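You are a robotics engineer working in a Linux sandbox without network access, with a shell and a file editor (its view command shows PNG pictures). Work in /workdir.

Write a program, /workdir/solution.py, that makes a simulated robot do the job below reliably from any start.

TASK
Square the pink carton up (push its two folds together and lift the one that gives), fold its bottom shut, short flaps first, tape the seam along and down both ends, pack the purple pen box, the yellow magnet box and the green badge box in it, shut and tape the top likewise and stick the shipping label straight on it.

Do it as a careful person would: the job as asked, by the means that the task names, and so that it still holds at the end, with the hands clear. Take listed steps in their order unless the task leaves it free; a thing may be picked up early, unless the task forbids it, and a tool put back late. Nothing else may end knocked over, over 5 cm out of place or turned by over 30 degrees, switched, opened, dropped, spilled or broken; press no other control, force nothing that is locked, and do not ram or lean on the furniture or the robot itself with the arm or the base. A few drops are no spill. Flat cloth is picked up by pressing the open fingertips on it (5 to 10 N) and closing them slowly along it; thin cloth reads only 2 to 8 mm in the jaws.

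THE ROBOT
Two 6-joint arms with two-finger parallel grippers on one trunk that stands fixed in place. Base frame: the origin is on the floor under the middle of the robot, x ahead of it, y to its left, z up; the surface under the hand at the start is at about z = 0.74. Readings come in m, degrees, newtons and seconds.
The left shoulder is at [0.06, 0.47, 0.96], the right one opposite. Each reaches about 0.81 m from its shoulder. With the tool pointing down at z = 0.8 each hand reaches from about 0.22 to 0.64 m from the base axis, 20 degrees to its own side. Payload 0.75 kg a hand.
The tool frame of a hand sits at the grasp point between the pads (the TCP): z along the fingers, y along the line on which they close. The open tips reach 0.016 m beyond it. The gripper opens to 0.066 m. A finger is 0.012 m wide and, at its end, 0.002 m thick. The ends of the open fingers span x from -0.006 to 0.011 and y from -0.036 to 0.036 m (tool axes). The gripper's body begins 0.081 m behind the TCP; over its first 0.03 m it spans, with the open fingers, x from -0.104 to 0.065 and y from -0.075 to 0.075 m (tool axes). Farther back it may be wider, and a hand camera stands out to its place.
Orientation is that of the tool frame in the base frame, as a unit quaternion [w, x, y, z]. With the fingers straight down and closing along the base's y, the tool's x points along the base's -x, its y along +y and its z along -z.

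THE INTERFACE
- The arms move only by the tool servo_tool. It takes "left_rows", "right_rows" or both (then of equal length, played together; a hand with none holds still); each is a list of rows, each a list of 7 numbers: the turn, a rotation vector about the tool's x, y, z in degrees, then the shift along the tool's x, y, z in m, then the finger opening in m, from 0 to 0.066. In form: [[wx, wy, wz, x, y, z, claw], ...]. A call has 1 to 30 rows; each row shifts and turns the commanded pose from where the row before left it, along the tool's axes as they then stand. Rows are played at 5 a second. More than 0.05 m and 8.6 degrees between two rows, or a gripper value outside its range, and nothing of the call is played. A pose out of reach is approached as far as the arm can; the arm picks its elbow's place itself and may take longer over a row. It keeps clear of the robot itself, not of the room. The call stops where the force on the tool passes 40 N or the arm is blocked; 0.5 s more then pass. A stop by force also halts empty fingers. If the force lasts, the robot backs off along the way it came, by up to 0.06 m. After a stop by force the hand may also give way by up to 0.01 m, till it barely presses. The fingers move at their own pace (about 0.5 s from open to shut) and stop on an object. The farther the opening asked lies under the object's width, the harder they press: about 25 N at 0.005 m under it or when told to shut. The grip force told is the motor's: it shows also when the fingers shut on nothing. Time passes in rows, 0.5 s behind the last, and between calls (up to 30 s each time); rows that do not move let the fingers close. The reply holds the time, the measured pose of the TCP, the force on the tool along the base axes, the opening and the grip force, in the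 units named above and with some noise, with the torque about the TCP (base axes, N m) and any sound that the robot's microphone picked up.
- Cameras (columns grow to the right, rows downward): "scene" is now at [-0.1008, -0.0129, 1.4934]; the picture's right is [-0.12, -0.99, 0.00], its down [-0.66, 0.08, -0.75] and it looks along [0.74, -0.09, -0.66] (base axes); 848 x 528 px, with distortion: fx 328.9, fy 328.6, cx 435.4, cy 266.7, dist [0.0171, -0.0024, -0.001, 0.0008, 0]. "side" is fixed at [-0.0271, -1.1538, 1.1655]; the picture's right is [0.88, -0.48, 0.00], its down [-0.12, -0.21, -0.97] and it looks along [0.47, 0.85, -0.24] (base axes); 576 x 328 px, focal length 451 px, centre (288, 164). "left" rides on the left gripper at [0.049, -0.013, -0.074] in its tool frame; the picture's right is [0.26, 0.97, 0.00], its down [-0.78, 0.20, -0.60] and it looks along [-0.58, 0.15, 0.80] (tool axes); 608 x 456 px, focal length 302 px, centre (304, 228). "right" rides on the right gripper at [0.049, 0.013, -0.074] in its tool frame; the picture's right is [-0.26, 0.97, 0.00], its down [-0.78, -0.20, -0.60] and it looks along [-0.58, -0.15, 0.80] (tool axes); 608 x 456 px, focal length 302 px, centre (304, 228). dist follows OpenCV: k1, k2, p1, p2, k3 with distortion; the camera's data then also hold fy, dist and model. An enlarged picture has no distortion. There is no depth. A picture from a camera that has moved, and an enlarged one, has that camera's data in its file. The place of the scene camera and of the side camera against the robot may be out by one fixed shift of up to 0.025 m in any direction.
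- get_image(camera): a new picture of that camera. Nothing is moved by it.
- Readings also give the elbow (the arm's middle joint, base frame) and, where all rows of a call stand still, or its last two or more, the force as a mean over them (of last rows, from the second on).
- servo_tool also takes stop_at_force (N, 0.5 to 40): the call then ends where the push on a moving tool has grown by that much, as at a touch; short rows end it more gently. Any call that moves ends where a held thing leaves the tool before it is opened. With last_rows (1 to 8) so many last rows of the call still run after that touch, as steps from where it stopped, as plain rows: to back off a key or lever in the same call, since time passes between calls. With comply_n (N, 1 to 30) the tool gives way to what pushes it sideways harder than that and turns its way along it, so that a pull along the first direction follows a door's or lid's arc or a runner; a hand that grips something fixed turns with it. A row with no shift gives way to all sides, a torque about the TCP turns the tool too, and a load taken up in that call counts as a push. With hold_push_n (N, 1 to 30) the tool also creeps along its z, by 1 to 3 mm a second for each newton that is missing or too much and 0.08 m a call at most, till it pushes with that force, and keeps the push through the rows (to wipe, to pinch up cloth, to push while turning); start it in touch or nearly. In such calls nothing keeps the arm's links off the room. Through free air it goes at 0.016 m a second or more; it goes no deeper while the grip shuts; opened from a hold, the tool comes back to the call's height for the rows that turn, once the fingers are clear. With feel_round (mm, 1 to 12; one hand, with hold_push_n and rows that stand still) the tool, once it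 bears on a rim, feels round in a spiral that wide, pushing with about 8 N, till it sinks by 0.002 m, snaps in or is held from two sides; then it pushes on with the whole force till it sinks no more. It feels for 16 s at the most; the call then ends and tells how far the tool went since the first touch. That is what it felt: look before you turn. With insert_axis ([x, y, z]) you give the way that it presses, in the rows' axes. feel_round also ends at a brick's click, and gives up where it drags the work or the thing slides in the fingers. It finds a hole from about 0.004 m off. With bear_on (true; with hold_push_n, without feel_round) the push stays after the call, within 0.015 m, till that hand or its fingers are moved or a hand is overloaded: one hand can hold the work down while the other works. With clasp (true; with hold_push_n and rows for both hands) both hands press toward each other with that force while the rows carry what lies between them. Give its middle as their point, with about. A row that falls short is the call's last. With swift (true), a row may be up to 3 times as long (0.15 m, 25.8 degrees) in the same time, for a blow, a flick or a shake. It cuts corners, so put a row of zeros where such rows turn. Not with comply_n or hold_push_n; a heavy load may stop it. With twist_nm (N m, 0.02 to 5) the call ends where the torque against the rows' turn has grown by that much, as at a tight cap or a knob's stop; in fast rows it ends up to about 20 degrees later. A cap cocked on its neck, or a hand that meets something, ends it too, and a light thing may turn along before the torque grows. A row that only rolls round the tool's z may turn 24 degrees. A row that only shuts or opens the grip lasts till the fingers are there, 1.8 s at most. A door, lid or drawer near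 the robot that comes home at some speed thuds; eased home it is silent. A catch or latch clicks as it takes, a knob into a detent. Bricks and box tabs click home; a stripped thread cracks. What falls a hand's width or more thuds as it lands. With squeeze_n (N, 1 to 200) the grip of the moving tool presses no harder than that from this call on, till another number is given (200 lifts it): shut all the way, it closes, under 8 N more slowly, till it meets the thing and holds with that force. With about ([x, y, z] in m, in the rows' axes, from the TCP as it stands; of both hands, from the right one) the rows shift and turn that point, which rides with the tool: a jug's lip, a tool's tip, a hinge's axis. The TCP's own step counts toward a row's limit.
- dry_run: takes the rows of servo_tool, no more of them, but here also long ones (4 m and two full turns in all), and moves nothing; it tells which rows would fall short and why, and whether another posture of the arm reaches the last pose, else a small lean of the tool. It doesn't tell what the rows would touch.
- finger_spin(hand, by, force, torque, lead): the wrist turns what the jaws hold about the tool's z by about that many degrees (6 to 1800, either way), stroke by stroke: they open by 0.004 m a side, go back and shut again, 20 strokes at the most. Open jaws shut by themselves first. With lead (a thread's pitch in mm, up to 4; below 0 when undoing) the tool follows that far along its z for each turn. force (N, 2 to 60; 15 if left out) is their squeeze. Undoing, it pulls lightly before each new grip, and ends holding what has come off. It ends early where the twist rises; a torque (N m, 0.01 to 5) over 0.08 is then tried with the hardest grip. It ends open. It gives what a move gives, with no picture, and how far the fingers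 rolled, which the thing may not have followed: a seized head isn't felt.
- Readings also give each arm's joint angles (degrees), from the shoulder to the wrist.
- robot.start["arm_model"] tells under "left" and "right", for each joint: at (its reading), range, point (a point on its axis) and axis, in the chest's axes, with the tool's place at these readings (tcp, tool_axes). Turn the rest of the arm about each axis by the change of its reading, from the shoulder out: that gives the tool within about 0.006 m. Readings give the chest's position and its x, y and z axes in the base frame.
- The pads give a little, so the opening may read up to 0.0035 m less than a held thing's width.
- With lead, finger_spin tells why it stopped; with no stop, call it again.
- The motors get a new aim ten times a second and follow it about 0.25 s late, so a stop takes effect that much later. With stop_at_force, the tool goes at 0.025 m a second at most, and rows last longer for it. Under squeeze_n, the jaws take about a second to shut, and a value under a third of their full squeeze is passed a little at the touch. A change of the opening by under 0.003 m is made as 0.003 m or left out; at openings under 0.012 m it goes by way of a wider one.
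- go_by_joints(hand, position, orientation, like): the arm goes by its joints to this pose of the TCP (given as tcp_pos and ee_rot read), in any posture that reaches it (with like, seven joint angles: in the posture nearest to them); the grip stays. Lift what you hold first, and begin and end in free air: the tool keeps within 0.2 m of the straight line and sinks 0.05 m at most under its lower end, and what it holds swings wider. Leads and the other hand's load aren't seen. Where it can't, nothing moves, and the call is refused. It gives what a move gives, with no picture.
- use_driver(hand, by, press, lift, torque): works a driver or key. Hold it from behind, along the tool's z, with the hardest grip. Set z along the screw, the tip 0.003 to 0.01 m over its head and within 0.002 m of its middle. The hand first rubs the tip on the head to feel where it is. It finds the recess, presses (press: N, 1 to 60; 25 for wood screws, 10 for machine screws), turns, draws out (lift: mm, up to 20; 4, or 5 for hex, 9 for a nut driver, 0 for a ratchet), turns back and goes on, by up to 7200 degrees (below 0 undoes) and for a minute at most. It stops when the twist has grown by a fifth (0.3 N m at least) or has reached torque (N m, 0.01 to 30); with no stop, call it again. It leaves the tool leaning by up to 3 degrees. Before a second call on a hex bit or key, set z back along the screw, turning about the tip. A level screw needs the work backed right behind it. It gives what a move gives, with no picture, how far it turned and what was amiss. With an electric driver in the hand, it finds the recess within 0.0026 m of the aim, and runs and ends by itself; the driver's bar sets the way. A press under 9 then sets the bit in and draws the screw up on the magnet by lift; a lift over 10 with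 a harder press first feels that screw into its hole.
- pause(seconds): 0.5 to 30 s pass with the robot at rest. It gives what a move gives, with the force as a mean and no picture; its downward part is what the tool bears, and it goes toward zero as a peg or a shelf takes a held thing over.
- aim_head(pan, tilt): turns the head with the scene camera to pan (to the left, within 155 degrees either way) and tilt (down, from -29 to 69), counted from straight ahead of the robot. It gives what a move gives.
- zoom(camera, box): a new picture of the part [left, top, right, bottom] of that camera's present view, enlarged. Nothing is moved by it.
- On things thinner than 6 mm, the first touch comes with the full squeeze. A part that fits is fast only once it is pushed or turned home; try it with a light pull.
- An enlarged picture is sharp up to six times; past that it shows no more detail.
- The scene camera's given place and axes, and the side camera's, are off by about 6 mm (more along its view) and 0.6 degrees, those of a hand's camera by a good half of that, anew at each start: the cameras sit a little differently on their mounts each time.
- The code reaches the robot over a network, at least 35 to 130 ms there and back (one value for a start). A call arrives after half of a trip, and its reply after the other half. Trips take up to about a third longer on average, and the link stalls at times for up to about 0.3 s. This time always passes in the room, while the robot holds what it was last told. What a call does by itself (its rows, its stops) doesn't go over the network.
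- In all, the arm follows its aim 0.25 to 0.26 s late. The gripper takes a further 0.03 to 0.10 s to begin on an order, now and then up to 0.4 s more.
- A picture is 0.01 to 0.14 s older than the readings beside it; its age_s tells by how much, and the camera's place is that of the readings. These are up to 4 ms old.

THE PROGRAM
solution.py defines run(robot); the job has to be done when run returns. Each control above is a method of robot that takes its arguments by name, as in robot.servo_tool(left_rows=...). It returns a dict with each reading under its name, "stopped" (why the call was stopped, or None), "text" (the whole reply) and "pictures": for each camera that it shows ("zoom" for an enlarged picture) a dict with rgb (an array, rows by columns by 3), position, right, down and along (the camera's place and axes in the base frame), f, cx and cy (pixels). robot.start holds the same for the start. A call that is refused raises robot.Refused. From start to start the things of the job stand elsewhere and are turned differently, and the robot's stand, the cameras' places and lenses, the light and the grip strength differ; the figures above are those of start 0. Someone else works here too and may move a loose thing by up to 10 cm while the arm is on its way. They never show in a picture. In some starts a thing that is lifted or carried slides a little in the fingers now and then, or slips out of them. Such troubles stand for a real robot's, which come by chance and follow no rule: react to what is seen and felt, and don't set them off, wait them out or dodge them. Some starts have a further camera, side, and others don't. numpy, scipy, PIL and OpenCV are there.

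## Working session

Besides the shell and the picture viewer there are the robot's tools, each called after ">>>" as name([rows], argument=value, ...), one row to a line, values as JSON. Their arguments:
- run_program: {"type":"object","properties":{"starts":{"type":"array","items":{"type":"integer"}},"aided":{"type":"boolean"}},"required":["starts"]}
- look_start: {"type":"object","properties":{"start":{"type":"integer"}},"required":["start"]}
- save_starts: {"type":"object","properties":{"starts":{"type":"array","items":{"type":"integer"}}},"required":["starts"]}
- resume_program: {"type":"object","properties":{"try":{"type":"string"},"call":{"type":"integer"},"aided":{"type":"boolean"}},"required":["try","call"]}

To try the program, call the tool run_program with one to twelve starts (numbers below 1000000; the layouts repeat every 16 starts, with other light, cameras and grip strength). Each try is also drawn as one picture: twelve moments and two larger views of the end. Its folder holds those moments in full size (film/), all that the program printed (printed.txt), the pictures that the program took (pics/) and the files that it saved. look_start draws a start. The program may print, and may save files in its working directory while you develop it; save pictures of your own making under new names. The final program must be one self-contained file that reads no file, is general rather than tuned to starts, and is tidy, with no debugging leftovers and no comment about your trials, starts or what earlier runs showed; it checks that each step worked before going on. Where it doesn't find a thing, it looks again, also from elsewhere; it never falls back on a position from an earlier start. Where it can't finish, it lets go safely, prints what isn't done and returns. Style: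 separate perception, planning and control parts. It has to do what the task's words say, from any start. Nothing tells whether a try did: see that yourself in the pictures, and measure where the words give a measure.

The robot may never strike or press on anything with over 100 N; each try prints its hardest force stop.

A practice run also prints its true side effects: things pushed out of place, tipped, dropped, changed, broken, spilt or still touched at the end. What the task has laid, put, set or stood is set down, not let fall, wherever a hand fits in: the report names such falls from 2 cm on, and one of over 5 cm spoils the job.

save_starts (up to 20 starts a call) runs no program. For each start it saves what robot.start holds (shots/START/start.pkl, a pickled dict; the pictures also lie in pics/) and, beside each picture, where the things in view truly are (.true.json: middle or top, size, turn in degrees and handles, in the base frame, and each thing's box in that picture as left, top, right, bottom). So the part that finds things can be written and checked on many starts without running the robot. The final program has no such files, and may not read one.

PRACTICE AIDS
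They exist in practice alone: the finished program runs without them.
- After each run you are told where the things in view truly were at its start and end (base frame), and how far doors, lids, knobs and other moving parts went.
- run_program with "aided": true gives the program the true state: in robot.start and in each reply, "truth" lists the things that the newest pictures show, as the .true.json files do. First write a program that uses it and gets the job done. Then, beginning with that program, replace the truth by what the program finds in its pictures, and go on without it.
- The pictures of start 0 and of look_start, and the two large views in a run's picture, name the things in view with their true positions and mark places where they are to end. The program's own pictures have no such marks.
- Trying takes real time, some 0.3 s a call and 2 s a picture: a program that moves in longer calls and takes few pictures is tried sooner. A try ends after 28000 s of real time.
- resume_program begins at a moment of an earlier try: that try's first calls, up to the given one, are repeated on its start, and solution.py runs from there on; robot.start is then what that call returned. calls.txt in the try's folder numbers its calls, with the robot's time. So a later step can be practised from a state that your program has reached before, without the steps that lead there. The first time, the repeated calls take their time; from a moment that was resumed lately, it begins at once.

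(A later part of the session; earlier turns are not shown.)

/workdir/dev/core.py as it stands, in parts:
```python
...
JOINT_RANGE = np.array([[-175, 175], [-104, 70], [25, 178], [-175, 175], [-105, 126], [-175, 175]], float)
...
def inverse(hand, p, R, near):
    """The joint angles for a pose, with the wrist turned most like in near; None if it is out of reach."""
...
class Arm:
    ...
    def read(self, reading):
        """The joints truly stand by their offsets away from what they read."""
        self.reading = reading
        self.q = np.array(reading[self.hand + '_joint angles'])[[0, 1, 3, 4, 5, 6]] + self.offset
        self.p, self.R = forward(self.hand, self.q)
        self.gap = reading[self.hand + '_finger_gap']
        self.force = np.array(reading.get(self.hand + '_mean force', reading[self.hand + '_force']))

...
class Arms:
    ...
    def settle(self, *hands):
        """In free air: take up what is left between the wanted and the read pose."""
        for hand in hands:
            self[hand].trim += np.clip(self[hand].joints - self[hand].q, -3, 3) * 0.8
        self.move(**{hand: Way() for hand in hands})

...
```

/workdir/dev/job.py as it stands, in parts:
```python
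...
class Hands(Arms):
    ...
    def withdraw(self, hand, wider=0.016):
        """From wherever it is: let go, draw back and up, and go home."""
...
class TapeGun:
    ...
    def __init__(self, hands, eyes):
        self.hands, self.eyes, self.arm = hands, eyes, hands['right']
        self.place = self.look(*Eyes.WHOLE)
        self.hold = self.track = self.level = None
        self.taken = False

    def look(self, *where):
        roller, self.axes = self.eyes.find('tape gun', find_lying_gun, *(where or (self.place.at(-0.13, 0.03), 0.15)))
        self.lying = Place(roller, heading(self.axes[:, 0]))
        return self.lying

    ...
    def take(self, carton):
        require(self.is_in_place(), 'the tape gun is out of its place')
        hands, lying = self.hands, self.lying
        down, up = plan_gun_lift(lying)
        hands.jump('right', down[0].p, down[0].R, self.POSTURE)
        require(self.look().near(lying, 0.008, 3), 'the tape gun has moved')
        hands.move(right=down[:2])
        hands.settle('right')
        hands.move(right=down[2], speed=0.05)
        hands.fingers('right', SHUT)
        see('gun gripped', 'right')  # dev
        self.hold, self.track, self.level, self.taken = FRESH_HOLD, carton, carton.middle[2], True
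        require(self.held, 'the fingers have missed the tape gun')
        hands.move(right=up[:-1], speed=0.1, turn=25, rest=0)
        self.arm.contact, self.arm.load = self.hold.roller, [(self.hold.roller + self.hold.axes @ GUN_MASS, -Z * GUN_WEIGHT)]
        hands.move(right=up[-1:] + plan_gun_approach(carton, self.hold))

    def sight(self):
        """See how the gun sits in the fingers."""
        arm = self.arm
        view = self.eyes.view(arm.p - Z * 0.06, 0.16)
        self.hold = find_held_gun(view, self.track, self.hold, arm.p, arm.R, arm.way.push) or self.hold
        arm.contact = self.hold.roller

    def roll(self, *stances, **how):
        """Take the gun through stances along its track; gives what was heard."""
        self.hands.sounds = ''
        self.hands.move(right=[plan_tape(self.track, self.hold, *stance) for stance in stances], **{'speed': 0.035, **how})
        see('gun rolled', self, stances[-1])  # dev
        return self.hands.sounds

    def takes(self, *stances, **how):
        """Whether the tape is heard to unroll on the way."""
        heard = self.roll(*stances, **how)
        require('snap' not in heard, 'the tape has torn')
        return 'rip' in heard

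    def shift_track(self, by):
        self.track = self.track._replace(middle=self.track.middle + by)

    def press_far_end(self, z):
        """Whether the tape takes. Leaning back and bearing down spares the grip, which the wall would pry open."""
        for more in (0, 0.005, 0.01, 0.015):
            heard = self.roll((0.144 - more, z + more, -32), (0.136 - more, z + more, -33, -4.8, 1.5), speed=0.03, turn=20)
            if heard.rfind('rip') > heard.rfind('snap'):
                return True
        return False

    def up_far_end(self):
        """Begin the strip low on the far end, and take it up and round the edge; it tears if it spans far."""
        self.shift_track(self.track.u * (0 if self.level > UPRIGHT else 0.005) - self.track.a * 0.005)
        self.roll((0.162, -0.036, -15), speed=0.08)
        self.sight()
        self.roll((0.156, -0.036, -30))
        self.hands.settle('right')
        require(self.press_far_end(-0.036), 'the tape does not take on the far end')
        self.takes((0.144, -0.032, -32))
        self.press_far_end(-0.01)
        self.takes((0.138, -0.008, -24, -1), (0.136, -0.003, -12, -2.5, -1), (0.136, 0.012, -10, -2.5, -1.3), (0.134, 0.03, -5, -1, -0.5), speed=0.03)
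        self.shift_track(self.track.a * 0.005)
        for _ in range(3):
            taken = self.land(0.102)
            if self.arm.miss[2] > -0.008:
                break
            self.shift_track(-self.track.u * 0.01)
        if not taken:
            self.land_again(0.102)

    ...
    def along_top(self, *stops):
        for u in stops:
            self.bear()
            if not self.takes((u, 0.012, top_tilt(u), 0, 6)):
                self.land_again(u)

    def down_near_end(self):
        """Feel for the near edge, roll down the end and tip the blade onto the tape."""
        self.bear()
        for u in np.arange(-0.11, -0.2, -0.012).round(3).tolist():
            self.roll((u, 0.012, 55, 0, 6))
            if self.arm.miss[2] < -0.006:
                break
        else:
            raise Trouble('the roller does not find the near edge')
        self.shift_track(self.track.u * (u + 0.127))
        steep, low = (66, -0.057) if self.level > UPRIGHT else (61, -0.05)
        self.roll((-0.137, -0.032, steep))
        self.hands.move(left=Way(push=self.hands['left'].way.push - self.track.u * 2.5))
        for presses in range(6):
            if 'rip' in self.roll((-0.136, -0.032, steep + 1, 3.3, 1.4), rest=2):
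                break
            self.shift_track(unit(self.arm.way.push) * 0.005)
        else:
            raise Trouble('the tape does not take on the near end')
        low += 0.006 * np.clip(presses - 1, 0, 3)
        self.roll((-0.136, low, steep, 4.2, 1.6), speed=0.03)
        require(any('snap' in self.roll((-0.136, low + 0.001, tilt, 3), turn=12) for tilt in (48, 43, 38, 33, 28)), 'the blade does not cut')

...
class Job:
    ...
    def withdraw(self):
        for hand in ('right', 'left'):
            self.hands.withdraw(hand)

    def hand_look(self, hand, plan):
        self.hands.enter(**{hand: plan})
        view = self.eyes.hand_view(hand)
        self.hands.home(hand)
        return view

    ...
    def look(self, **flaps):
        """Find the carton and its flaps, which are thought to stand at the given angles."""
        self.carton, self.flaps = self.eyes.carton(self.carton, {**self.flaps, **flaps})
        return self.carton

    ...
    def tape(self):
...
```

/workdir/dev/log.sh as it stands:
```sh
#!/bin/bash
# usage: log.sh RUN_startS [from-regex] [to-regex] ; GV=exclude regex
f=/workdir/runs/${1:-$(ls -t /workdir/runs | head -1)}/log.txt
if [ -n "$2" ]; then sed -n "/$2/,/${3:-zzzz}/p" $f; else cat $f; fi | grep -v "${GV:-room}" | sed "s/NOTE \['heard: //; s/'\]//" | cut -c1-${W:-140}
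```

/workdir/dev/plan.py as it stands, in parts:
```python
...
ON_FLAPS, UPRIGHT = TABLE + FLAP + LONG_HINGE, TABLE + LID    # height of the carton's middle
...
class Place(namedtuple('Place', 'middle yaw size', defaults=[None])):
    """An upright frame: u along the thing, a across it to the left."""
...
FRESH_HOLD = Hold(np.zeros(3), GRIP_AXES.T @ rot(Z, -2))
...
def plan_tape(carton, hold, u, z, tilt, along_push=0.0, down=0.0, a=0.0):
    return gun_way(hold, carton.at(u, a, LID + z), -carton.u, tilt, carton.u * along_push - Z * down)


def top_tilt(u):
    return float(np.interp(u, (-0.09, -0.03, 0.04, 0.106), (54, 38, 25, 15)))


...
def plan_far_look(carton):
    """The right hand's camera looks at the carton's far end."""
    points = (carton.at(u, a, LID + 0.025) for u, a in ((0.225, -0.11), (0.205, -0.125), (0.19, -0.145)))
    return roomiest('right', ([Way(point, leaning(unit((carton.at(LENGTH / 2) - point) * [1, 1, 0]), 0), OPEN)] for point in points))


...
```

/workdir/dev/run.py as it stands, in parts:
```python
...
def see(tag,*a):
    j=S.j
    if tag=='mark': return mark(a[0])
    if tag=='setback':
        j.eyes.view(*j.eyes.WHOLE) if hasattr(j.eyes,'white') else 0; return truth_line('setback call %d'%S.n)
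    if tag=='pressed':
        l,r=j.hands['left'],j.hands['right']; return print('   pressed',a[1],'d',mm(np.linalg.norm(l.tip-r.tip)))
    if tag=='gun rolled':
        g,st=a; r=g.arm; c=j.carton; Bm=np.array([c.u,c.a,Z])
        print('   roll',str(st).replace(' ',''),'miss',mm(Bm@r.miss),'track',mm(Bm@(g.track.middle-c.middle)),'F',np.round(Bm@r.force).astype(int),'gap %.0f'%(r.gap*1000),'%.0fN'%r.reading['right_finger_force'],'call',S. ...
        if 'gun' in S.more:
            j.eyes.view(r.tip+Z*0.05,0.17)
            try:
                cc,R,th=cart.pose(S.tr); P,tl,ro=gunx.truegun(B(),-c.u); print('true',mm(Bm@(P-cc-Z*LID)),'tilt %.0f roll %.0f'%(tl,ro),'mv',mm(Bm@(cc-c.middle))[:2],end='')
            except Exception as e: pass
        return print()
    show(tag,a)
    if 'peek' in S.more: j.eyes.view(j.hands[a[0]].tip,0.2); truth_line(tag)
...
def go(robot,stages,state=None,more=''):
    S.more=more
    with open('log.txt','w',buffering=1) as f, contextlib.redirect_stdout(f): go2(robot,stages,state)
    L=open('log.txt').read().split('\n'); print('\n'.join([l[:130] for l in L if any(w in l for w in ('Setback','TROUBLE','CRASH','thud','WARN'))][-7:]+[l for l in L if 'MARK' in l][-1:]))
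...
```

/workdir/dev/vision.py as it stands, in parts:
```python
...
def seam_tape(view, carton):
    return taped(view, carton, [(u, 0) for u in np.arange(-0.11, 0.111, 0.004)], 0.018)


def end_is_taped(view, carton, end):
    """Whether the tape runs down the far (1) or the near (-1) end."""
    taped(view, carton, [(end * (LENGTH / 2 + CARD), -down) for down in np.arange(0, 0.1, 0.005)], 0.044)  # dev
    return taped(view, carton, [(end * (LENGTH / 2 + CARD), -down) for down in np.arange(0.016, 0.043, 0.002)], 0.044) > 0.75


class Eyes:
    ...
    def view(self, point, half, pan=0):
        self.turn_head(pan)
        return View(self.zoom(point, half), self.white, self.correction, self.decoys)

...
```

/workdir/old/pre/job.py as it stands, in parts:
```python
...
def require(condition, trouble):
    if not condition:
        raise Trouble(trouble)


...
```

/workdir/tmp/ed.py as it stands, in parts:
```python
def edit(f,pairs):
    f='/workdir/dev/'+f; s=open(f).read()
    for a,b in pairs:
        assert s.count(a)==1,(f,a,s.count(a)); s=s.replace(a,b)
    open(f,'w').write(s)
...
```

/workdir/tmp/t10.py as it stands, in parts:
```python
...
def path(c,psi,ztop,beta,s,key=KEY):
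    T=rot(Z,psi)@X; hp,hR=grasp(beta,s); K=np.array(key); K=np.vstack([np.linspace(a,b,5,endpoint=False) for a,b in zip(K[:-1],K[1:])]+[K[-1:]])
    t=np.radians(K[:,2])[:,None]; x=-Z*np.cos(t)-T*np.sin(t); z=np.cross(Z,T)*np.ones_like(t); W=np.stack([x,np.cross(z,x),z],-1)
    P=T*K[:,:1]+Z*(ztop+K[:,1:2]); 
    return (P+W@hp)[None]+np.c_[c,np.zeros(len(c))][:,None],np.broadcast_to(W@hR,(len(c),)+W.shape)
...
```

>>> resume_program(try="116_start42", call=220, aided=true)

```text
start 42: the program ran to its end; ended at 445 s after 90 calls; force stops 0; side effects: order carton back bottom is still touched; order carton front bottom is still touched; order gun is still touched; order gun does not stay where it was left; picture: runs/118_start42/film.png
truly, at the start (base frame, m): pink carton middle [0.475, -0.117, 0.742], turned -93.0 degrees; purple pen box middle [0.463, 0.152, 0.755], turned -2.0 degrees; pink carton inside top [0.431, -0.114, 0.828], turned -93.0 degrees; yellow magnet box middle [0.415, 0.081, 0.756], turned -1.0 degrees; green badge box middle [0.445, 0.248, 0.758], turned -98.0 degrees; shipping label middle [0.624, 0.174, 0.815], turned -111.0 degrees; pink carton left bottom flap middle [0.387, -0.077, 0.749], turned to 0.0 degrees (shut 90.0, open 0.0); pink carton front bottom flap middle [0.382, -0.112, 0.742], turned to 0.0 degrees (shut 90.0, open 0.0); pink carton back bottom flap middle [0.373, -0.282, 0.752], turned to 0.0 degrees (shut 90.0, open 0.0); pink carton left wall middle [0.477, -0.082, 0.749], turned to 2.0 degrees (shut 90.0, open 0.0); pink carton right bottom flap middle [0.375, -0.317, 0.745], turned to -0.0 degrees (shut 90.0, open 0.0); pink carton back wall middle [0.467, -0.286, 0.752], turned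 to 178.0 degrees (shut 90.0, open 0.0); pink carton right wall middle [0.465, -0.322, 0.745], turned to 2.0 degrees (shut 90.0, open 0.0); pink carton left top flap middle [0.567, -0.086, 0.749], turned to 0.0 degrees (shut 90.0, open 0.0); pink carton front top flap middle [0.569, -0.121, 0.742], turned to 0.0 degrees (shut 90.0, open 0.0); pink carton back top flap middle [0.561, -0.291, 0.752], turned to 0.0 degrees (shut 90.0, open 0.0)
truly, at the end (base frame, m): pink carton middle [0.355, -0.192, 0.876], turned -23.0 degrees; purple pen box middle [0.479, 0.433, 0.755], turned -10.0 degrees; pink carton inside top [0.388, -0.111, 0.921], turned -23.0 degrees; yellow magnet box middle [0.504, 0.422, 0.79], turned -20.0 degrees; green badge box middle [0.476, 0.382, 0.758], turned -101.0 degrees; shipping label middle [0.624, 0.174, 0.815], turned -111.0 degrees; pink carton left bottom flap middle [0.318, -0.084, 0.922], turned to 91.6 degrees (shut 90.0, open 0.0); pink carton left wall middle [0.278, -0.066, 0.876], turned to 87.7 degrees (shut 90.0, open 0.0); pink carton front bottom flap middle [0.371, -0.152, 0.927], turned to 90.2 degrees (shut 90.0, open 0.0); pink carton back bottom flap middle [0.411, -0.074, 0.927], turned to 90.4 degrees (shut 90.0, open 0.0); teal tape gun middle [0.625, -0.2, 1.012], turned 129.0 degrees; pink carton back wall middle [0.427, -0.034, 0.876], turned to 92.3 degrees (shut 90.0, open 0.0); pink carton left top flap middle [0.278, -0.066, 0.786], turned to -0.0 degrees (shut 90.0, open 0.0); pink carton right bottom flap middle [0.464, -0.142, 0.918], turned to 97.1 degrees (shut 90.0, open 0.0); pink carton front top flap middle [0.356, -0.189, 0.783], turned to 3.8 degrees (shut 90.0, open 0.0); pink carton right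 wall middle [0.503, -0.159, 0.876], turned to 87.7 degrees (shut 90.0, open 0.0)
truly, parts that move: pink carton left bottom flap turns from 90 (shut) to 0 (open) degrees: 0 at the start, 0 to 91.6 on the way, 91.6 at the end; pink carton front bottom flap turns from 90 (shut) to 0 (open) degrees: 0 at the start, 0 to 90.3 on the way, 90.2 at the end; pink carton back bottom flap turns from 90 (shut) to 0 (open) degrees: 0 at the start, 0 to 90.4 on the way, 90.4 at the end; pink carton left wall turns from 90 (shut) to 0 (open) degrees: 2 at the start, 2 to 87.8 on the way, 87.7 at the end; pink carton right bottom flap turns from 90 (shut) to 0 (open) degrees: -0 at the start, -0 to 97.1 on the way, 97.1 at the end; pink carton back wall turns from 90 (shut) to 0 (open) degrees: 178 at the start, 92.2 to 178 on the way, 92.3 at the end; pink carton right wall turns from 90 (shut) to 0 (open) degrees: 2 at the start, 2 to 87.8 on the way, 87.7 at the end; pink carton left top flap turns from 90 (shut) to 0 (open) degrees: 0 at the start, 0 to 0 on the way, -0 at the end
MARK exp call 310 t 445
```

```bash
cd /workdir; W=150 dev/log.sh 118_start42
```

```text
   gun misfit [0.16] [ 0.647 -0.54   0.769] [0. 0. 1.]
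   gun misfit [0.18] [ 0.648 -0.538  0.769] [0. 0. 1.]
   gun gripped   R [ 442 -535  747] miss [-1  1 -2] F [-1  0  2] gap 22.0 call 227
   roll (0.162,-0.03,-15) miss [-3  1  1] track [ 0 -5  0] F [-4 -2 -4] gap 22 22N call 230 true [164   5 -31] tilt -15 roll -4 mv [-1 -4]
   held [2. 2.] 0.32
TRY -33 -0.015 4.8 1.5 0
   roll (0.156,-0.015,-33) miss [-3  2  2] track [ 0 -5  0] F [-5 -2 -5] gap 22 21N call 233 true [157   3 -14] tilt -33 roll -2 mv [-1 -4]
   NOTE rip
   roll (0.136,-0.015,-33,-4.8,1.5) miss [-11   4 -11] track [ 0 -5  0] F [ 8  3 -4] gap 24 22N call 236 true [137   9 -37] tilt -30 roll -2 mv [-1 -4
   roll (0.15,-0.009999999999999998,-33) miss [ 3 -3  1] track [ 0 -5  0] F [-3 -1 -4] gap 22 22N call 238 true [163  14 -21] tilt -29 roll -7 mv [-1 
   roll (0.15,0.03,-15) miss [ 4 -1 -8] track [ 0 -5  0] F [ 5  2 -5] gap 22 21N call 240 true [161  15  15] tilt -13 roll -7 mv [-1 -4]
   roll (0.19,0.05,-5) miss [ 0  1 -6] track [ 0 -5  0] F [-2  0 -6] gap 22 21N call 242 true [200  17  39] tilt -3 roll -7 mv [-1 -4]
   roll (0.17,-0.02,-15) miss [1 0 0] track [ 0 -5  0] F [ 1  0 -4] gap 22 21N call 244 true [177  15 -26] tilt -13 roll -7 mv [-1 -4]
TRY -33 -0.01 4.8 1.5 0.008
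   roll (0.156,-0.01,-33) miss [ 1 -1  2] track [ 0 -5  0] F [-3  0 -4] gap 22 21N call 246 true [159  18 -15] tilt -32 roll -7 mv [-1 -4]
   roll (0.128,-0.01,-33,-4.8,1.5) miss [ -9   5 -13] track [ 0 -5  0] F [ 8  1 -5] gap 25 22N call 249 true [138  23 -46] tilt -25 roll -6 mv [-1 -4]
   NOTE snap
   roll (0.15,-0.005,-33) miss [ 2 -1  0] track [ 0 -5  0] F [-5 -2 -4] gap 23 22N call 251 true [165  17 -25] tilt -28 roll -7 mv [-1 -4]
   roll (0.15,0.03,-15) miss [ 3 -1 -9] track [ 0 -5  0] F [ 5  3 -4] gap 22 21N call 253 true [160  15  11] tilt -13 roll -7 mv [-1 -4]
   roll (0.19,0.05,-5) miss [-2  1 -7] track [ 0 -5  0] F [-1 -1 -5] gap 22 21N call 255 true [199  18  33] tilt -3 roll -7 mv [-1 -4]
   roll (0.17,-0.02,-15) miss [-2  2  1] track [ 0 -5  0] F [ 1  0 -2] gap 22 21N call 257 true [175  18 -30] tilt -13 roll -7 mv [-1 -4]
TRY -33 -0.005 4.8 1.5 0.016
   roll (0.156,-0.005,-33) miss [-1  0  0] track [ 0 -5  0] F [-6 -3 -4] gap 22 21N call 259 true [155  16 -15] tilt -32 roll -6 mv [-1 -4]
   roll (0.12000000000000001,-0.005,-33,-4.8,1.5) miss [ -6   4 -14] track [ 0 -5  0] F [10  2 -5] gap 25 22N call 262 true [137  23 -49] tilt -23 rol
   roll (0.15,0.0,-33) miss [ 1 -1  0] track [ 0 -5  0] F [-5 -3 -5] gap 23 22N call 264 true [165  16 -26] tilt -26 roll -7 mv [-1 -4]
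   roll (0.15,0.03,-15) miss [ 5 -1 -9] track [ 0 -5  0] F [ 5  3 -5] gap 22 22N call 266 true [160  15   5] tilt -13 roll -6 mv [-1 -4]
   roll (0.19,0.05,-5) miss [ 1  2 -5] track [ 0 -5  0] F [-2 -2 -5] gap 22 21N call 268 true [198  19  31] tilt -3 roll -7 mv [-1 -4]
   roll (0.17,-0.02,-15) miss [1 0 0] track [ 0 -5  0] F [ 0  1 -3] gap 22 21N call 270 true [175  18 -35] tilt -13 roll -7 mv [-1 -4]
TRY -22 -0.02 5 1.5 0.008
   roll (0.156,-0.02,-22) miss [-1  0 -2] track [ 0 -5  0] F [-5 -2 -5] gap 22 21N call 272 true [156  18 -36] tilt -21 roll -7 mv [-1 -4]
   roll (0.128,-0.02,-22,-5,1.5) miss [ -9   7 -10] track [ 0 -5  0] F [ 7  2 -5] gap 25 22N call 275 true [137  24 -59] tilt -15 roll -5 mv [-1 -4]
   roll (0.15,-0.015,-22) miss [ 2 -1  0] track [ 0 -5  0] F [-4 -3 -4] gap 22 21N call 277 true [152  16 -36] tilt -20 roll -7 mv [-1 -4]
   roll (0.15,0.03,-15) miss [ 5 -1 -5] track [ 0 -5  0] F [ 3  1 -4] gap 22 21N call 279 true [160  16   4] tilt -13 roll -7 mv [-1 -4]
   roll (0.19,0.05,-5) miss [ 1  1 -2] track [ 0 -5  0] F [-3  0 -4] gap 22 21N call 281 true [202  17  26] tilt -2 roll -6 mv [-1 -4]
   roll (0.17,-0.02,-15) miss [1 2 3] track [ 0 -5  0] F [ 1  1 -2] gap 22 22N call 283 true [175  18 -38] tilt -13 roll -7 mv [-1 -4]
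TRY -22 -0.02 5 1.5 0.016
   roll (0.156,-0.02,-22) miss [ 1 -1  1] track [ 0 -5  0] F [-5 -3 -4] gap 22 21N call 285 true [157  16 -40] tilt -20 roll -7 mv [-1 -4]
   roll (0.12000000000000001,-0.02,-22,-5,1.5) miss [ -7   5 -10] track [ 0 -5  0] F [ 8  2 -4] gap 26 22N call 288 true [138  23 -67] tilt -13 roll -
   roll (0.15,-0.015,-22) miss [ 2 -2  1] track [ 0 -5  0] F [-4 -2 -4] gap 22 21N call 290 true [153  15 -41] tilt -19 roll -7 mv [-1 -4]
   roll (0.15,0.03,-15) miss [ 5 -2 -9] track [ 0 -5  0] F [ 2  0 -6] gap 22 21N call 292 true [158  15  -6] tilt -13 roll -6 mv [-1 -4]
   roll (0.19,0.05,-5) miss [ 0  1 -6] track [ 0 -5  0] F [-2  0 -5] gap 22 22N call 294 true [198  17  19] tilt -3 roll -6 mv [-1 -4]
   roll (0.17,-0.02,-15) miss [1 1 2] track [ 0 -5  0] F [ 0  1 -3] gap 22 21N call 296 true [173  18 -45] tilt -13 roll -7 mv [-1 -4]
TRY -8 -0.03 5 1 0.016
   roll (0.156,-0.03,-8) miss [ 2 -3 -8] track [ 0 -5  0] F [ 5  3 -5] gap 22 21N call 298 true [166  14 -65] tilt -6 roll -6 mv [-1 -4]
   roll (0.12000000000000001,-0.03,-8,-5,1) miss [-10   7  -4] track [ 0 -5  0] F [ 7  3 -5] gap 26 22N call 301 true [137  22 -67] tilt 0 roll -5 mv 
   roll (0.15,-0.024999999999999998,-8) miss [0 2 5] track [ 0 -5  0] F [-4 -2 -4] gap 22 21N call 303 true [158  16 -52] tilt -5 roll -6 mv [-1 -4]
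   roll (0.15,0.03,-15) miss [-3  2  6] track [ 0 -5  0] F [-4 -3 -5] gap 22 21N call 305 true [149  17   5] tilt -12 roll -7 mv [-1 -4]
   roll (0.19,0.05,-5) miss [-3  0  5] track [ 0 -5  0] F [-4 -2 -6] gap 22 21N call 307 true [196  13  24] tilt -2 roll -6 mv [-1 -3]
   roll (0.17,-0.02,-15) miss [-1  2  8] track [ 0 -5  0] F [-1  0 -3] gap 22 21N call 309 true [171  18 -44] tilt -12 roll -7 mv [-1 -3]
MARK exp call 310 t 445
```

```bash
cd /workdir; cat tmp/ed.py; python3 - <<'F'
import re
s=open('dev/job.py').read()
a=s.index("    def press_far_end"); b=s.index("        self.shift_track(self.track.a * 0.005)\n")
s=s[:a]+'''    def press_far_end(self, more):
        """Whether the tape takes. The wall pries the grip open less if the gun leans back and slides down as it presses."""
        self.roll((0.162, -0.014, -15), speed=0.08)
        self.sight()
        self.roll((0.156, -0.014, -32))
        self.hands.settle('right')
        return self.takes((0.142, -0.014, -33), (0.136 - more, -0.014 + more, -33, -4.8, 1.5), speed=0.03)

    def up_far_end(self):
        """Begin the strip on the far end and take it round the edge; it tears if it spans far."""
        self.shift_track(self.track.u * (0 if self.level > UPRIGHT else 0.005) - self.track.a * 0.005)
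        require(any(self.press_far_end(more) for more in (0, 0.005, 0.01, 0.015)), 'the tape does not take on the far end')
        self.takes((0.142, -0.012, -30), (0.139, 0.01, -14), (0.134, 0.03, -5), speed=0.03)
'''+s[b:]
open('dev/job.py','w').write(s)
F
cat > solution.py <<'F'
import sys; sys.path.insert(0,'/workdir/dev')
from run import *
def exp(j):
    j.tape(); j.withdraw(); c=j.look(); v=j.eyes.view(c.middle,0.18)
    print('SEAM',seam_tape(v,c),end_is_taped(v,c,-1),end_is_taped(j.hand_look('right',plan_far_look(c)),c,1))
def run(robot): go(robot,[exp],'/workdir/runs/116_start42/long.pkl','gun')
F
grep -n "def end_is_taped" -A16 dev/vision.py
```

```text
def edit(f,pairs):
    f='/workdir/dev/'+f; s=open(f).read()
    for a,b in pairs:
        assert s.count(a)==1,(f,a,s.count(a)); s=s.replace(a,b)
    open(f,'w').write(s)
def swap(f,first,nxt,new):
    f='/workdir/dev/'+f; s=open(f).read(); a=s.index(first); b=s.index(nxt,a+1)
    open(f,'w').write(s[:a]+new+s[b:])
403:def end_is_taped(view, carton, end):
404-    """Whether the tape runs down the far (1) or the near (-1) end."""
405-    taped(view, carton, [(end * (LENGTH / 2 + CARD), -down) for down in np.arange(0, 0.1, 0.005)], 0.044)  # dev
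406-    return taped(view, carton, [(end * (LENGTH / 2 + CARD), -down) for down in np.arange(0.016, 0.043, 0.002)], 0.044) > 0.75
407-
408-
409-class Eyes:
410-    """Finds things with the head's camera and, where that fails, from elsewhere."""
411-
412-    WHOLE = (np.array([0.48, -0.08, TABLE]), 0.38)
413-    OPEN_FLAPS = {'left': -15, 'right': -15, 'near': 0, 'far': 0}
414-
415-    def __init__(self, arms):
416-        self.arms, self.correction, self.decoys, self.pan = arms, np.zeros(6), [], None
417-
418-    def turn_head(self, pan):
419-        if pan != self.pan:
```

>>> resume_program(try="116_start42", call=220, aided=true)

```text
start 42: the program ran to its end; ended at 453 s after 72 calls; force stops 0; side effects: none; picture: runs/119_start42/film.png
truly, at the start (base frame, m): pink carton middle [0.475, -0.117, 0.742], turned -93.0 degrees; purple pen box middle [0.463, 0.152, 0.755], turned -2.0 degrees; pink carton inside top [0.431, -0.114, 0.828], turned -93.0 degrees; yellow magnet box middle [0.415, 0.081, 0.756], turned -1.0 degrees; green badge box middle [0.445, 0.248, 0.758], turned -98.0 degrees; shipping label middle [0.624, 0.174, 0.815], turned -111.0 degrees; pink carton left bottom flap middle [0.387, -0.077, 0.749], turned to 0.0 degrees (shut 90.0, open 0.0); pink carton front bottom flap middle [0.382, -0.112, 0.742], turned to 0.0 degrees (shut 90.0, open 0.0); pink carton back bottom flap middle [0.373, -0.282, 0.752], turned to 0.0 degrees (shut 90.0, open 0.0); pink carton left wall middle [0.477, -0.082, 0.749], turned to 2.0 degrees (shut 90.0, open 0.0); pink carton right bottom flap middle [0.375, -0.317, 0.745], turned to -0.0 degrees (shut 90.0, open 0.0); pink carton back wall middle [0.467, -0.286, 0.752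], turned to 178.0 degrees (shut 90.0, open 0.0); pink carton right wall middle [0.465, -0.322, 0.745], turned to 2.0 degrees (shut 90.0, open 0.0); pink carton left top flap middle [0.567, -0.086, 0.749], turned to 0.0 degrees (shut 90.0, open 0.0); pink carton front top flap middle [0.569, -0.121, 0.742], turned to 0.0 degrees (shut 90.0, open 0.0); pink carton back top flap middle [0.561, -0.291, 0.752], turned to 0.0 degrees (shut 90.0, open 0.0)
truly, at the end (base frame, m): pink carton middle [0.354, -0.192, 0.876], turned -23.0 degrees; purple pen box middle [0.479, 0.433, 0.755], turned -10.0 degrees; pink carton inside top [0.388, -0.112, 0.921], turned -23.0 degrees; yellow magnet box middle [0.504, 0.422, 0.79], turned -20.0 degrees; green badge box middle [0.476, 0.382, 0.758], turned -101.0 degrees; shipping label middle [0.624, 0.174, 0.815], turned -111.0 degrees; pink carton front bottom flap middle [0.371, -0.152, 0.927], turned to 90.3 degrees (shut 90.0, open 0.0); teal tape gun middle [0.491, -0.512, 0.769], turned 12.0 degrees; pink carton right bottom flap middle [0.464, -0.142, 0.918], turned to 97.1 degrees (shut 90.0, open 0.0); pink carton front top flap middle [0.355, -0.19, 0.783], turned to 2.1 degrees (shut 90.0, open 0.0); pink carton right wall middle [0.503, -0.16, 0.876], turned to 87.8 degrees (shut 90.0, open 0.0); pink carton left bottom flap middle [0.318, -0.084, 0.922], turned to 91.7 degrees (shut 90.0, open 0.0); pink carton back bottom flap middle [0.411, -0.074, 0.927], turned to 90.4 degrees (shut 90.0, open 0.0)
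truly, parts that move: pink carton left bottom flap turns from 90 (shut) to 0 (open) degrees: 0 at the start, 0 to 91.7 on the way, 91.7 at the end; pink carton front bottom flap turns from 90 (shut) to 0 (open) degrees: 0 at the start, 0 to 90.3 on the way, 90.3 at the end; pink carton back bottom flap turns from 90 (shut) to 0 (open) degrees: 0 at the start, 0 to 90.4 on the way, 90.4 at the end; pink carton left wall turns from 90 (shut) to 0 (open) degrees: 2 at the start, 2 to 87.8 on the way, 87.8 at the end; pink carton right bottom flap turns from 90 (shut) to 0 (open) degrees: -0 at the start, -0 to 97.1 on the way, 97.1 at the end; pink carton back wall turns from 90 (shut) to 0 (open) degrees: 178 at the start, 92.2 to 178 on the way, 92.2 at the end; pink carton right wall turns from 90 (shut) to 0 (open) degrees: 2 at the start, 2 to 87.8 on the way, 87.8 at the end; pink carton left top flap turns from 90 (shut) to 0 (open) degrees: 0 at the start, 0 to 0 on the way, -0 at the end
TROUBLE exp the blade does not cut
```

```bash
cd /workdir; W=170 dev/log.sh 119_start42; ls runs/119_start42/pics | tail -6
```

```text
   gun misfit [0.16] [ 0.647 -0.54   0.769] [0. 0. 1.]
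   gun misfit [0.18] [ 0.647 -0.538  0.769] [0. 0. 1.]
   gun gripped   R [ 443 -535  748] miss [ 0  0 -1] F [0 0 3] gap 22.4 call 227
   roll (0.162,-0.014,-15) miss [-3  1  1] track [ 0 -5  0] F [-4 -3 -4] gap 22 21N call 230 true [163  -3 -13] tilt -15 roll -2 mv [-1 -4]
   held [1. 0.] 0.25
   roll (0.156,-0.014,-32) miss [-1  1  4] track [ 0 -5  0] F [-3 -1 -4] gap 22 20N call 233 true [157   1 -11] tilt -32 roll -2 mv [-1 -4]
   NOTE rip
   roll (0.136,-0.014,-33,-4.8,1.5) miss [-10   4 -11] track [ 0 -5  0] F [ 8  3 -5] gap 24 22N call 236 true [137   9 -35] tilt -30 roll -2 mv [-1 -4]
   roll (0.134,0.03,-5) miss [ 1 -1 -6] track [ 0 -5  0] F [ 3  3 -4] gap 22 21N call 238 true [146   8  19] tilt -3 roll -4 mv [-1 -4]
   roll (0.10999999999999999,0.028,9.606060606060607,-0.5,0,0.0) miss [-1 -1 -8] track [0 0 0] F [ 3  2 -3] gap 22 21N call 240 true [117  14  18] tilt 10 roll -4 mv [-1 
   held [-0.  5.] 0.22
   NOTE rip
   roll (0.102,0.012,15.606060606060607,-0.5,6,0.0) miss [ 3 -1  0] track [0 0 0] F [1 1 6] gap 22 21N call 243 true [111  -6  11] tilt 17 roll 1 mv [-1 -4]
   bear ('right',) 0
   NOTE rip
   roll (0.065,0.012,21.21212121212121,0,6) miss [ 8 -6 -1] track [0 0 0] F [3 2 4] gap 22 21N call 245 true [80 -9 11] tilt 23 roll 1 mv [-1 -4]
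   bear ('right',) 1
   NOTE rip
   roll (0.03,0.012,26.85714285714286,0,6) miss [ 6 -6 -1] track [0 0 0] F [2 3 3] gap 22 21N call 247 true [42 -8 11] tilt 28 roll 1 mv [-1 -4]
   bear ('right',) 1
   NOTE rip
   roll (-0.01,0.012,34.285714285714285,0,6) miss [ 6 -6 -2] track [0 0 0] F [2 2 3] gap 22 22N call 251 true [  1 -10  11] tilt 36 roll 1 mv [-1 -3]
   bear ('right',) 2
   bear ('right',) 1
   NOTE rip
   roll (-0.05,0.012,43.333333333333336,0,6) miss [ 4 -6 -3] track [ 0  0 -2] F [0 0 2] gap 22 22N call 254 true [-40  -8  10] tilt 46 roll 1 mv [-1 -2]
   bear ('right',) 3
   bear ('right',) 0
   NOTE rip, rip
   roll (-0.09,0.012,54.0,0,6) miss [ 5 -6 -7] track [ 0  0 -5] F [ 1 -1  2] gap 23 22N call 257 true [-73  -7  11] tilt 59 roll 0 mv [-1 -2]
   bear ('right',) 7
   bear ('right',) 3
   bear ('right',) 2
   NOTE rip
   roll (-0.11,0.012,55,0,6) miss [ 4 -5 -7] track [  0   0 -15] F [ 2 -2  1] gap 24 22N call 261 true [-86  -7  11] tilt 64 roll 1 mv [-1 -2]
   roll (-0.137,-0.032,66) miss [4 0 7] track [ 17   0 -15] F [2 0 0] gap 24 22N call 263 true [-93  -6   9] tilt 83 roll -0 mv [-1  0]
   NOTE rip
   roll (-0.136,-0.032,67,3.3,1.4) miss [13 -4  3] track [ 17   0 -15] F [-1  1  1] gap 24 22N call 266 true [-83 -11  11] tilt 85 roll -0 mv [-1  0]
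   roll (-0.136,-0.057,66,4.2,1.6) miss [19 -4 10] track [ 17   0 -15] F [-2  1  4] gap 26 22N call 268 true [-72 -11  11] tilt 91 roll -1 mv [-1  0]
   NOTE rip
   roll (-0.136,-0.056,48,3) miss [19  1 13] track [ 17   0 -15] F [-1  2  0] gap 26 22N call 270 true [-47  -7  11] tilt 76 roll 0 mv [-1  0]
   NOTE rip
   roll (-0.136,-0.056,43,3) miss [19  1 16] track [ 17   0 -15] F [-2  2  2] gap 26 22N call 272 true [-41  -9  11] tilt 72 roll 0 mv [-1  0]
   roll (-0.136,-0.056,38,3) miss [21  2 19] track [ 17   0 -15] F [-2  2  2] gap 27 22N call 274 true [-33 -10  10] tilt 68 roll 0 mv [-1  0]
   roll (-0.136,-0.056,33,3) miss [22  4 21] track [ 17   0 -15] F [-1  3  4] gap 27 22N call 276 true [-24 -11  10] tilt 65 roll 1 mv [-1  0]
   NOTE rip
   roll (-0.136,-0.056,28,3) miss [22  3 22] track [ 17   0 -15] F [-2  0  5] gap 28 22N call 278 true [-16 -10   9] tilt 62 roll 1 mv [-1  0]
   NOTE snap
   gun laid      R [ 432 -538  748] miss [-2 -1 -1] F [-1  1  5] gap 22.0 call 287
TROUBLE exp the blade does not cut
317_zoom.json
317_zoom.png
319_zoom.json
319_zoom.png
321_zoom.json
321_zoom.png
```

```bash
cd /workdir; cat tmp/t94.py; cat > tmp/t96.py <<'F'
import sys; sys.path.insert(0,'dev')
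from plan import *
np.set_printoptions(precision=0,suppress=True,linewidth=200)
near=np.array([-11,10,105,-170,-60,-10.])
for front in (0.385,0.4,0.425,0.44):
  for lev in (ON_FLAPS,UPRIGHT):
    c=Place(np.array([front,-0.105,lev]),-23)
    print('front',front,'lev',round(lev,3))
    for u in (-0.05,-0.09,-0.125,-0.16):
        out=[]
        for t in (25,30,35,40,45,50,55):
            w=plan_tape(c,FRESH_HOLD,u,0.012,t,0,6); q=inverse('right',w.p,w.R,near)
            if q is None: out.append('   -  '); continue
            room=np.minimum(q-JOINT_RANGE[:,0],JOINT_RANGE[:,1]-q); out.append('%4.0f/%d(%3.0f)'%(room.min(),room.argmin()+1,q[4]))
        print('  ',u,*out)
F
python3 tmp/t96.py
```

```text
import sys; sys.path.insert(0,'/workdir/dev')
from job import *
for H in (ON_FLAPS,UPRIGHT):
  for front,yaw in ((0.385,-23),(0.40,-17),(0.40,-29),(0.425,-23)):
    goal=Place(np.array([front,-0.105,H]),yaw); r=[]
    for z,tilt in ((-.032,56),(-.032,62),(-.032,68),(-.032,74),(-.05,58),(-.05,62),(-.05,66),(-.05,72)):
        w=plan_gun_approach(goal,FRESH_HOLD)+[plan_tape(goal,FRESH_HOLD,u,.012,top_tilt(u)) for u in (.1,.03,-.05,-.12)]+[plan_tape(goal,FRESH_HOLD,-0.136,z,tilt,4.2,1.8)]
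        q=inverse('right',w[0].p,w[0].R,np.array(TapeGun.POSTURE))
        for x in w: q=inverse('right',x.p,x.R,q) if q is not None else None
        r.append((round(joint_room(q)),round(((w[-1].p+HAND_SHAPE@w[-1].R.T)[:,2].min()-.83)*1000)))
    print(H,front,yaw,r,np.round(q))
front 0.385 lev 0.876
   -0.05   51/3(-31)   50/3(-31)   49/3(-31)   48/3(-33)   47/3(-35)   46/3(-37)    4/4( 40)
   -0.09   50/3(-29)   49/3(-30)   49/3(-31)    5/4( 33)   10/4( 35)   13/4( 38)   16/4( 41)
   -0.125   50/3(-29)    8/4( 30)   14/4( 32)   18/4( 35)   21/4( 37)   24/4( 40)   26/4( 43)
   -0.16   17/4( 30)   22/4( 32)   26/4( 35)   29/4( 37)   31/4( 40)   33/4( 43)   34/4( 45)
front 0.385 lev 0.793
   -0.05   43/3(-48)   42/3(-49)   42/3(-50)   41/3(-51)   40/3(-53)   40/3(-56)   40/3(-58)
   -0.09   42/3(-47)   42/3(-48)   41/3(-50)   41/3(-51)   41/3(-54)   41/3(-56)   42/3(-58)
   -0.125   42/3(-47)   42/3(-48)   42/3(-50)   43/3(-52)   43/3(-54)   43/3(-56)   44/3(-59)
   -0.16   43/3(-48)   44/3(-49)   44/3(-51)   45/3(-53)   46/3(-55)   46/3(-57)   26/4( 59)
front 0.4 lev 0.876
   -0.05   53/3(-32)   51/3(-32)   50/3(-32)   49/3(-33)   48/3(-35)   47/3(-37)   -1/4( 39)
   -0.09   51/3(-29)   50/3(-30)   50/3(-31)   49/3(-33)    5/4( 35)    9/4( 37)   12/4( 40)
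   -0.125   51/3(-29)   51/3(-30)    8/4( 32)   13/4( 34)   17/4( 36)   19/4( 39)   22/4( 42)
   -0.16   11/4( 29)   16/4( 31)   21/4( 34)   24/4( 36)   27/4( 39)   29/4( 41)   30/4( 44)
front 0.4 lev 0.793
   -0.05   45/3(-48)   44/3(-49)   43/3(-50)   42/3(-51)   42/3(-53)   41/3(-55)   41/3(-58)
   -0.09   44/3(-47)   43/3(-48)   43/3(-49)   42/3(-51)   42/3(-53)   42/3(-55)   42/3(-58)
   -0.125   43/3(-47)   43/3(-48)   43/3(-49)   43/3(-51)   43/3(-53)   44/3(-56)   44/3(-58)
   -0.16   44/3(-47)   44/3(-48)   45/3(-50)   45/3(-52)   46/3(-54)   46/3(-56)   46/5(-59)
front 0.425 lev 0.876
   -0.05   56/3(-34)   54/3(-33)   53/3(-33)   51/3(-34)   50/3(-35)   49/3(-37)   48/3(-39)
   -0.09   54/3(-30)   53/3(-30)   52/3(-31)   51/3(-32)   50/3(-34)    0/4( 37)    4/4( 39)
   -0.125   53/3(-29)   52/3(-30)   52/3(-31)    4/4( 33)    8/4( 35)   12/4( 37)   15/4( 40)
   -0.16   53/3(-29)    7/4( 30)   12/4( 32)   16/4( 34)   20/4( 37)   22/4( 39)   24/4( 42)
front 0.425 lev 0.793
   -0.05   48/3(-49)   47/3(-49)   46/3(-50)   45/3(-51)   44/3(-53)   43/3(-55)   43/3(-57)
   -0.09   46/3(-47)   45/3(-48)   45/3(-49)   44/3(-50)   44/3(-52)   43/3(-54)   43/3(-57)
   -0.125   45/3(-46)   45/3(-47)   45/3(-49)   44/3(-50)   44/3(-52)   45/3(-55)   45/3(-57)
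   -0.16   45/3(-46)   45/3(-48)   46/3(-49)   46/3(-51)   46/3(-53)   46/3(-55)   47/3(-57)
front 0.44 lev 0.876
   -0.05   58/3(-35)   56/3(-34)   55/3(-34)   53/3(-34)   52/3(-35)   50/3(-37)   49/3(-39)
   -0.09   55/3(-31)   54/3(-31)   53/3(-32)   52/3(-33)   51/3(-34)   50/3(-36)   -0/4( 39)
   -0.125   54/3(-29)   53/3(-30)   53/3(-31)   52/3(-32)    3/4( 34)    7/4( 37)   10/4( 39)
   -0.16   54/3(-28)   54/3(-30)    7/4( 31)   11/4( 33)   15/4( 36)   18/4( 38)   20/4( 41)
front 0.44 lev 0.793
   -0.05   50/3(-49)   49/3(-49)   48/3(-50)   47/3(-51)   46/3(-52)   45/3(-54)   44/3(-56)
   -0.09   48/3(-47)   47/3(-48)   46/3(-49)   45/3(-50)   45/3(-52)   45/3(-54)   44/3(-56)
   -0.125   47/3(-46)   46/3(-47)   46/3(-48)   45/3(-50)   45/3(-52)   45/3(-54)   45/3(-56)
   -0.16   47/3(-46)   46/3(-47)   46/3(-49)   46/3(-50)   47/3(-52)   47/3(-54)   47/3(-57)
```

```bash
cd /workdir; python3 - <<'F'
import sys; sys.path.insert(0,'tmp')
from ed import *
edit('plan.py',[("(54, 38, 25, 15)","(43, 35, 25, 15)")])
edit('job.py',[
("self.hold = self.track = self.level = None","self.hold = self.track = self.level = self.force = None"),
("        require(self.held, 'the fingers have missed the tape gun')\n","        require(self.held, 'the fingers have missed the tape gun')\n        self.force = float(np.clip(self.arm.reading['right_finger_force'] / 4, 5, 6))    # more would pry a weak grip open\n"),
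("top_tilt(u), 0, 6)):","top_tilt(u), 0, self.force)):"),
("self.roll((u, 0.012, 55, 0, 6))","self.roll((u, 0.012, 45, 0, self.force))"),
("self.roll((-0.137, -0.032, steep))","self.roll((-0.137, -0.012, steep - 4), (-0.137, -0.032, steep))"),
])
F
sed -i 's/g,st=a; r=g.arm/g,st=a; st=tuple(round(float(x),3) for x in st); r=g.arm/; s/gap %.0f.%(r.gap/gap %.1f'"'"'%(r.gap/' dev/run.py; grep -n "gap %" dev/run.py | cut -c1-220
```

```text
42:        a=S.j.hands[h]; print(f'   {tag:14s}{h[0].upper()}',mm(a.tip),'miss',mm(a.miss),'F',np.round(a.force).astype(int),'gap %.1f'%(a.gap*1000),'call',S.n)
58:        print('   roll',str(st).replace(' ',''),'miss',mm(Bm@r.miss),'track',mm(Bm@(g.track.middle-c.middle)),'F',np.round(Bm@r.force).astype(int),'gap %.1f'%(r.gap*1000),'%.0fN'%r.reading['right_finger_force'],'call'
```

>>> resume_program(try="116_start42", call=220, aided=true)

```text
start 42: the program ran to its end; ended at 470 s after 91 calls; force stops 0; side effects: none; picture: runs/120_start42/film.png
truly, at the start (base frame, m): pink carton middle [0.475, -0.117, 0.742], turned -93.0 degrees; purple pen box middle [0.463, 0.152, 0.755], turned -2.0 degrees; pink carton inside top [0.431, -0.114, 0.828], turned -93.0 degrees; yellow magnet box middle [0.415, 0.081, 0.756], turned -1.0 degrees; green badge box middle [0.445, 0.248, 0.758], turned -98.0 degrees; shipping label middle [0.624, 0.174, 0.815], turned -111.0 degrees; pink carton left bottom flap middle [0.387, -0.077, 0.749], turned to 0.0 degrees (shut 90.0, open 0.0); pink carton front bottom flap middle [0.382, -0.112, 0.742], turned to 0.0 degrees (shut 90.0, open 0.0); pink carton back bottom flap middle [0.373, -0.282, 0.752], turned to 0.0 degrees (shut 90.0, open 0.0); pink carton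 left wall middle [0.477, -0.082, 0.749], turned to 2.0 degrees (shut 90.0, open 0.0); pink carton right bottom flap middle [0.375, -0.317, 0.745], turned to -0.0 degrees (shut 90.0, open 0.0); pink carton back wall middle [0.467, -0.286, 0.752], turned to 178.0 degrees (shut 90.0, open 0.0); pink carton right wall middle [0.465, -0.322, 0.745], turned to 2.0 degrees (shut 90.0, open 0.0); pink carton left top flap middle [0.567, -0.086, 0.749], turned to 0.0 degrees (shut 90.0, open 0.0); pink carton front top flap middle [0.569, -0.121, 0.742], turned to 0.0 degrees (shut 90.0, open 0.0); pink carton back top flap middle [0.561, -0.291, 0.752], turned to 0.0 degrees (shut 90.0, open 0.0)
truly, at the end (base frame, m): pink carton middle [0.354, -0.192, 0.876], turned -23.0 degrees; purple pen box middle [0.479, 0.433, 0.755], turned -10.0 degrees; pink carton inside top [0.388, -0.112, 0.921], turned -23.0 degrees; yellow magnet box middle [0.504, 0.422, 0.79], turned -20.0 degrees; green badge box middle [0.476, 0.382, 0.758], turned -101.0 degrees; shipping label middle [0.624, 0.174, 0.815], turned -111.0 degrees; pink carton front bottom flap middle [0.371, -0.152, 0.927], turned to 90.3 degrees (shut 90.0, open 0.0); teal tape gun middle [0.496, -0.511, 0.769], turned 9.0 degrees; pink carton right bottom flap middle [0.464, -0.142, 0.918], turned to 97.1 degrees (shut 90.0, open 0.0); pink carton right wall middle [0.503, -0.16, 0.876], turned to 87.7 degrees (shut 90.0, open 0.0); pink carton front top flap middle [0.355, -0.191, 0.783], turned to 2.2 degrees (shut 90.0, open 0.0); pink carton left bottom flap middle [0.317, -0.084, 0.922], turned to 91.6 degrees (shut 90.0, open 0.0); pink carton back bottom flap middle [0.41, -0.074, 0.927], turned to 90.4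 degrees (shut 90.0, open 0.0)
truly, parts that move: pink carton left bottom flap turns from 90 (shut) to 0 (open) degrees: 0 at the start, 0 to 91.7 on the way, 91.6 at the end; pink carton front bottom flap turns from 90 (shut) to 0 (open) degrees: 0 at the start, 0 to 90.3 on the way, 90.3 at the end; pink carton back bottom flap turns from 90 (shut) to 0 (open) degrees: 0 at the start, 0 to 90.4 on the way, 90.4 at the end; pink carton left wall turns from 90 (shut) to 0 (open) degrees: 2 at the start, 2 to 87.8 on the way, 87.7 at the end; pink carton right bottom flap turns from 90 (shut) to 0 (open) degrees: -0 at the start, -0 to 97.1 on the way, 97.1 at the end; pink carton back wall turns from 90 (shut) to 0 (open) degrees: 178 at the start, 92.2 to 178 on the way, 92.3 at the end; pink carton right wall turns from 90 (shut) to 0 (open) degrees: 2 at the start, 2 to 87.8 on the way, 87.7 at the end; pink carton left top flap turns from 90 (shut) to 0 (open) degrees: 0 at the start, 0 to 0 on the way, -0 at the end
TROUBLE exp the tape does not take on the near end
```

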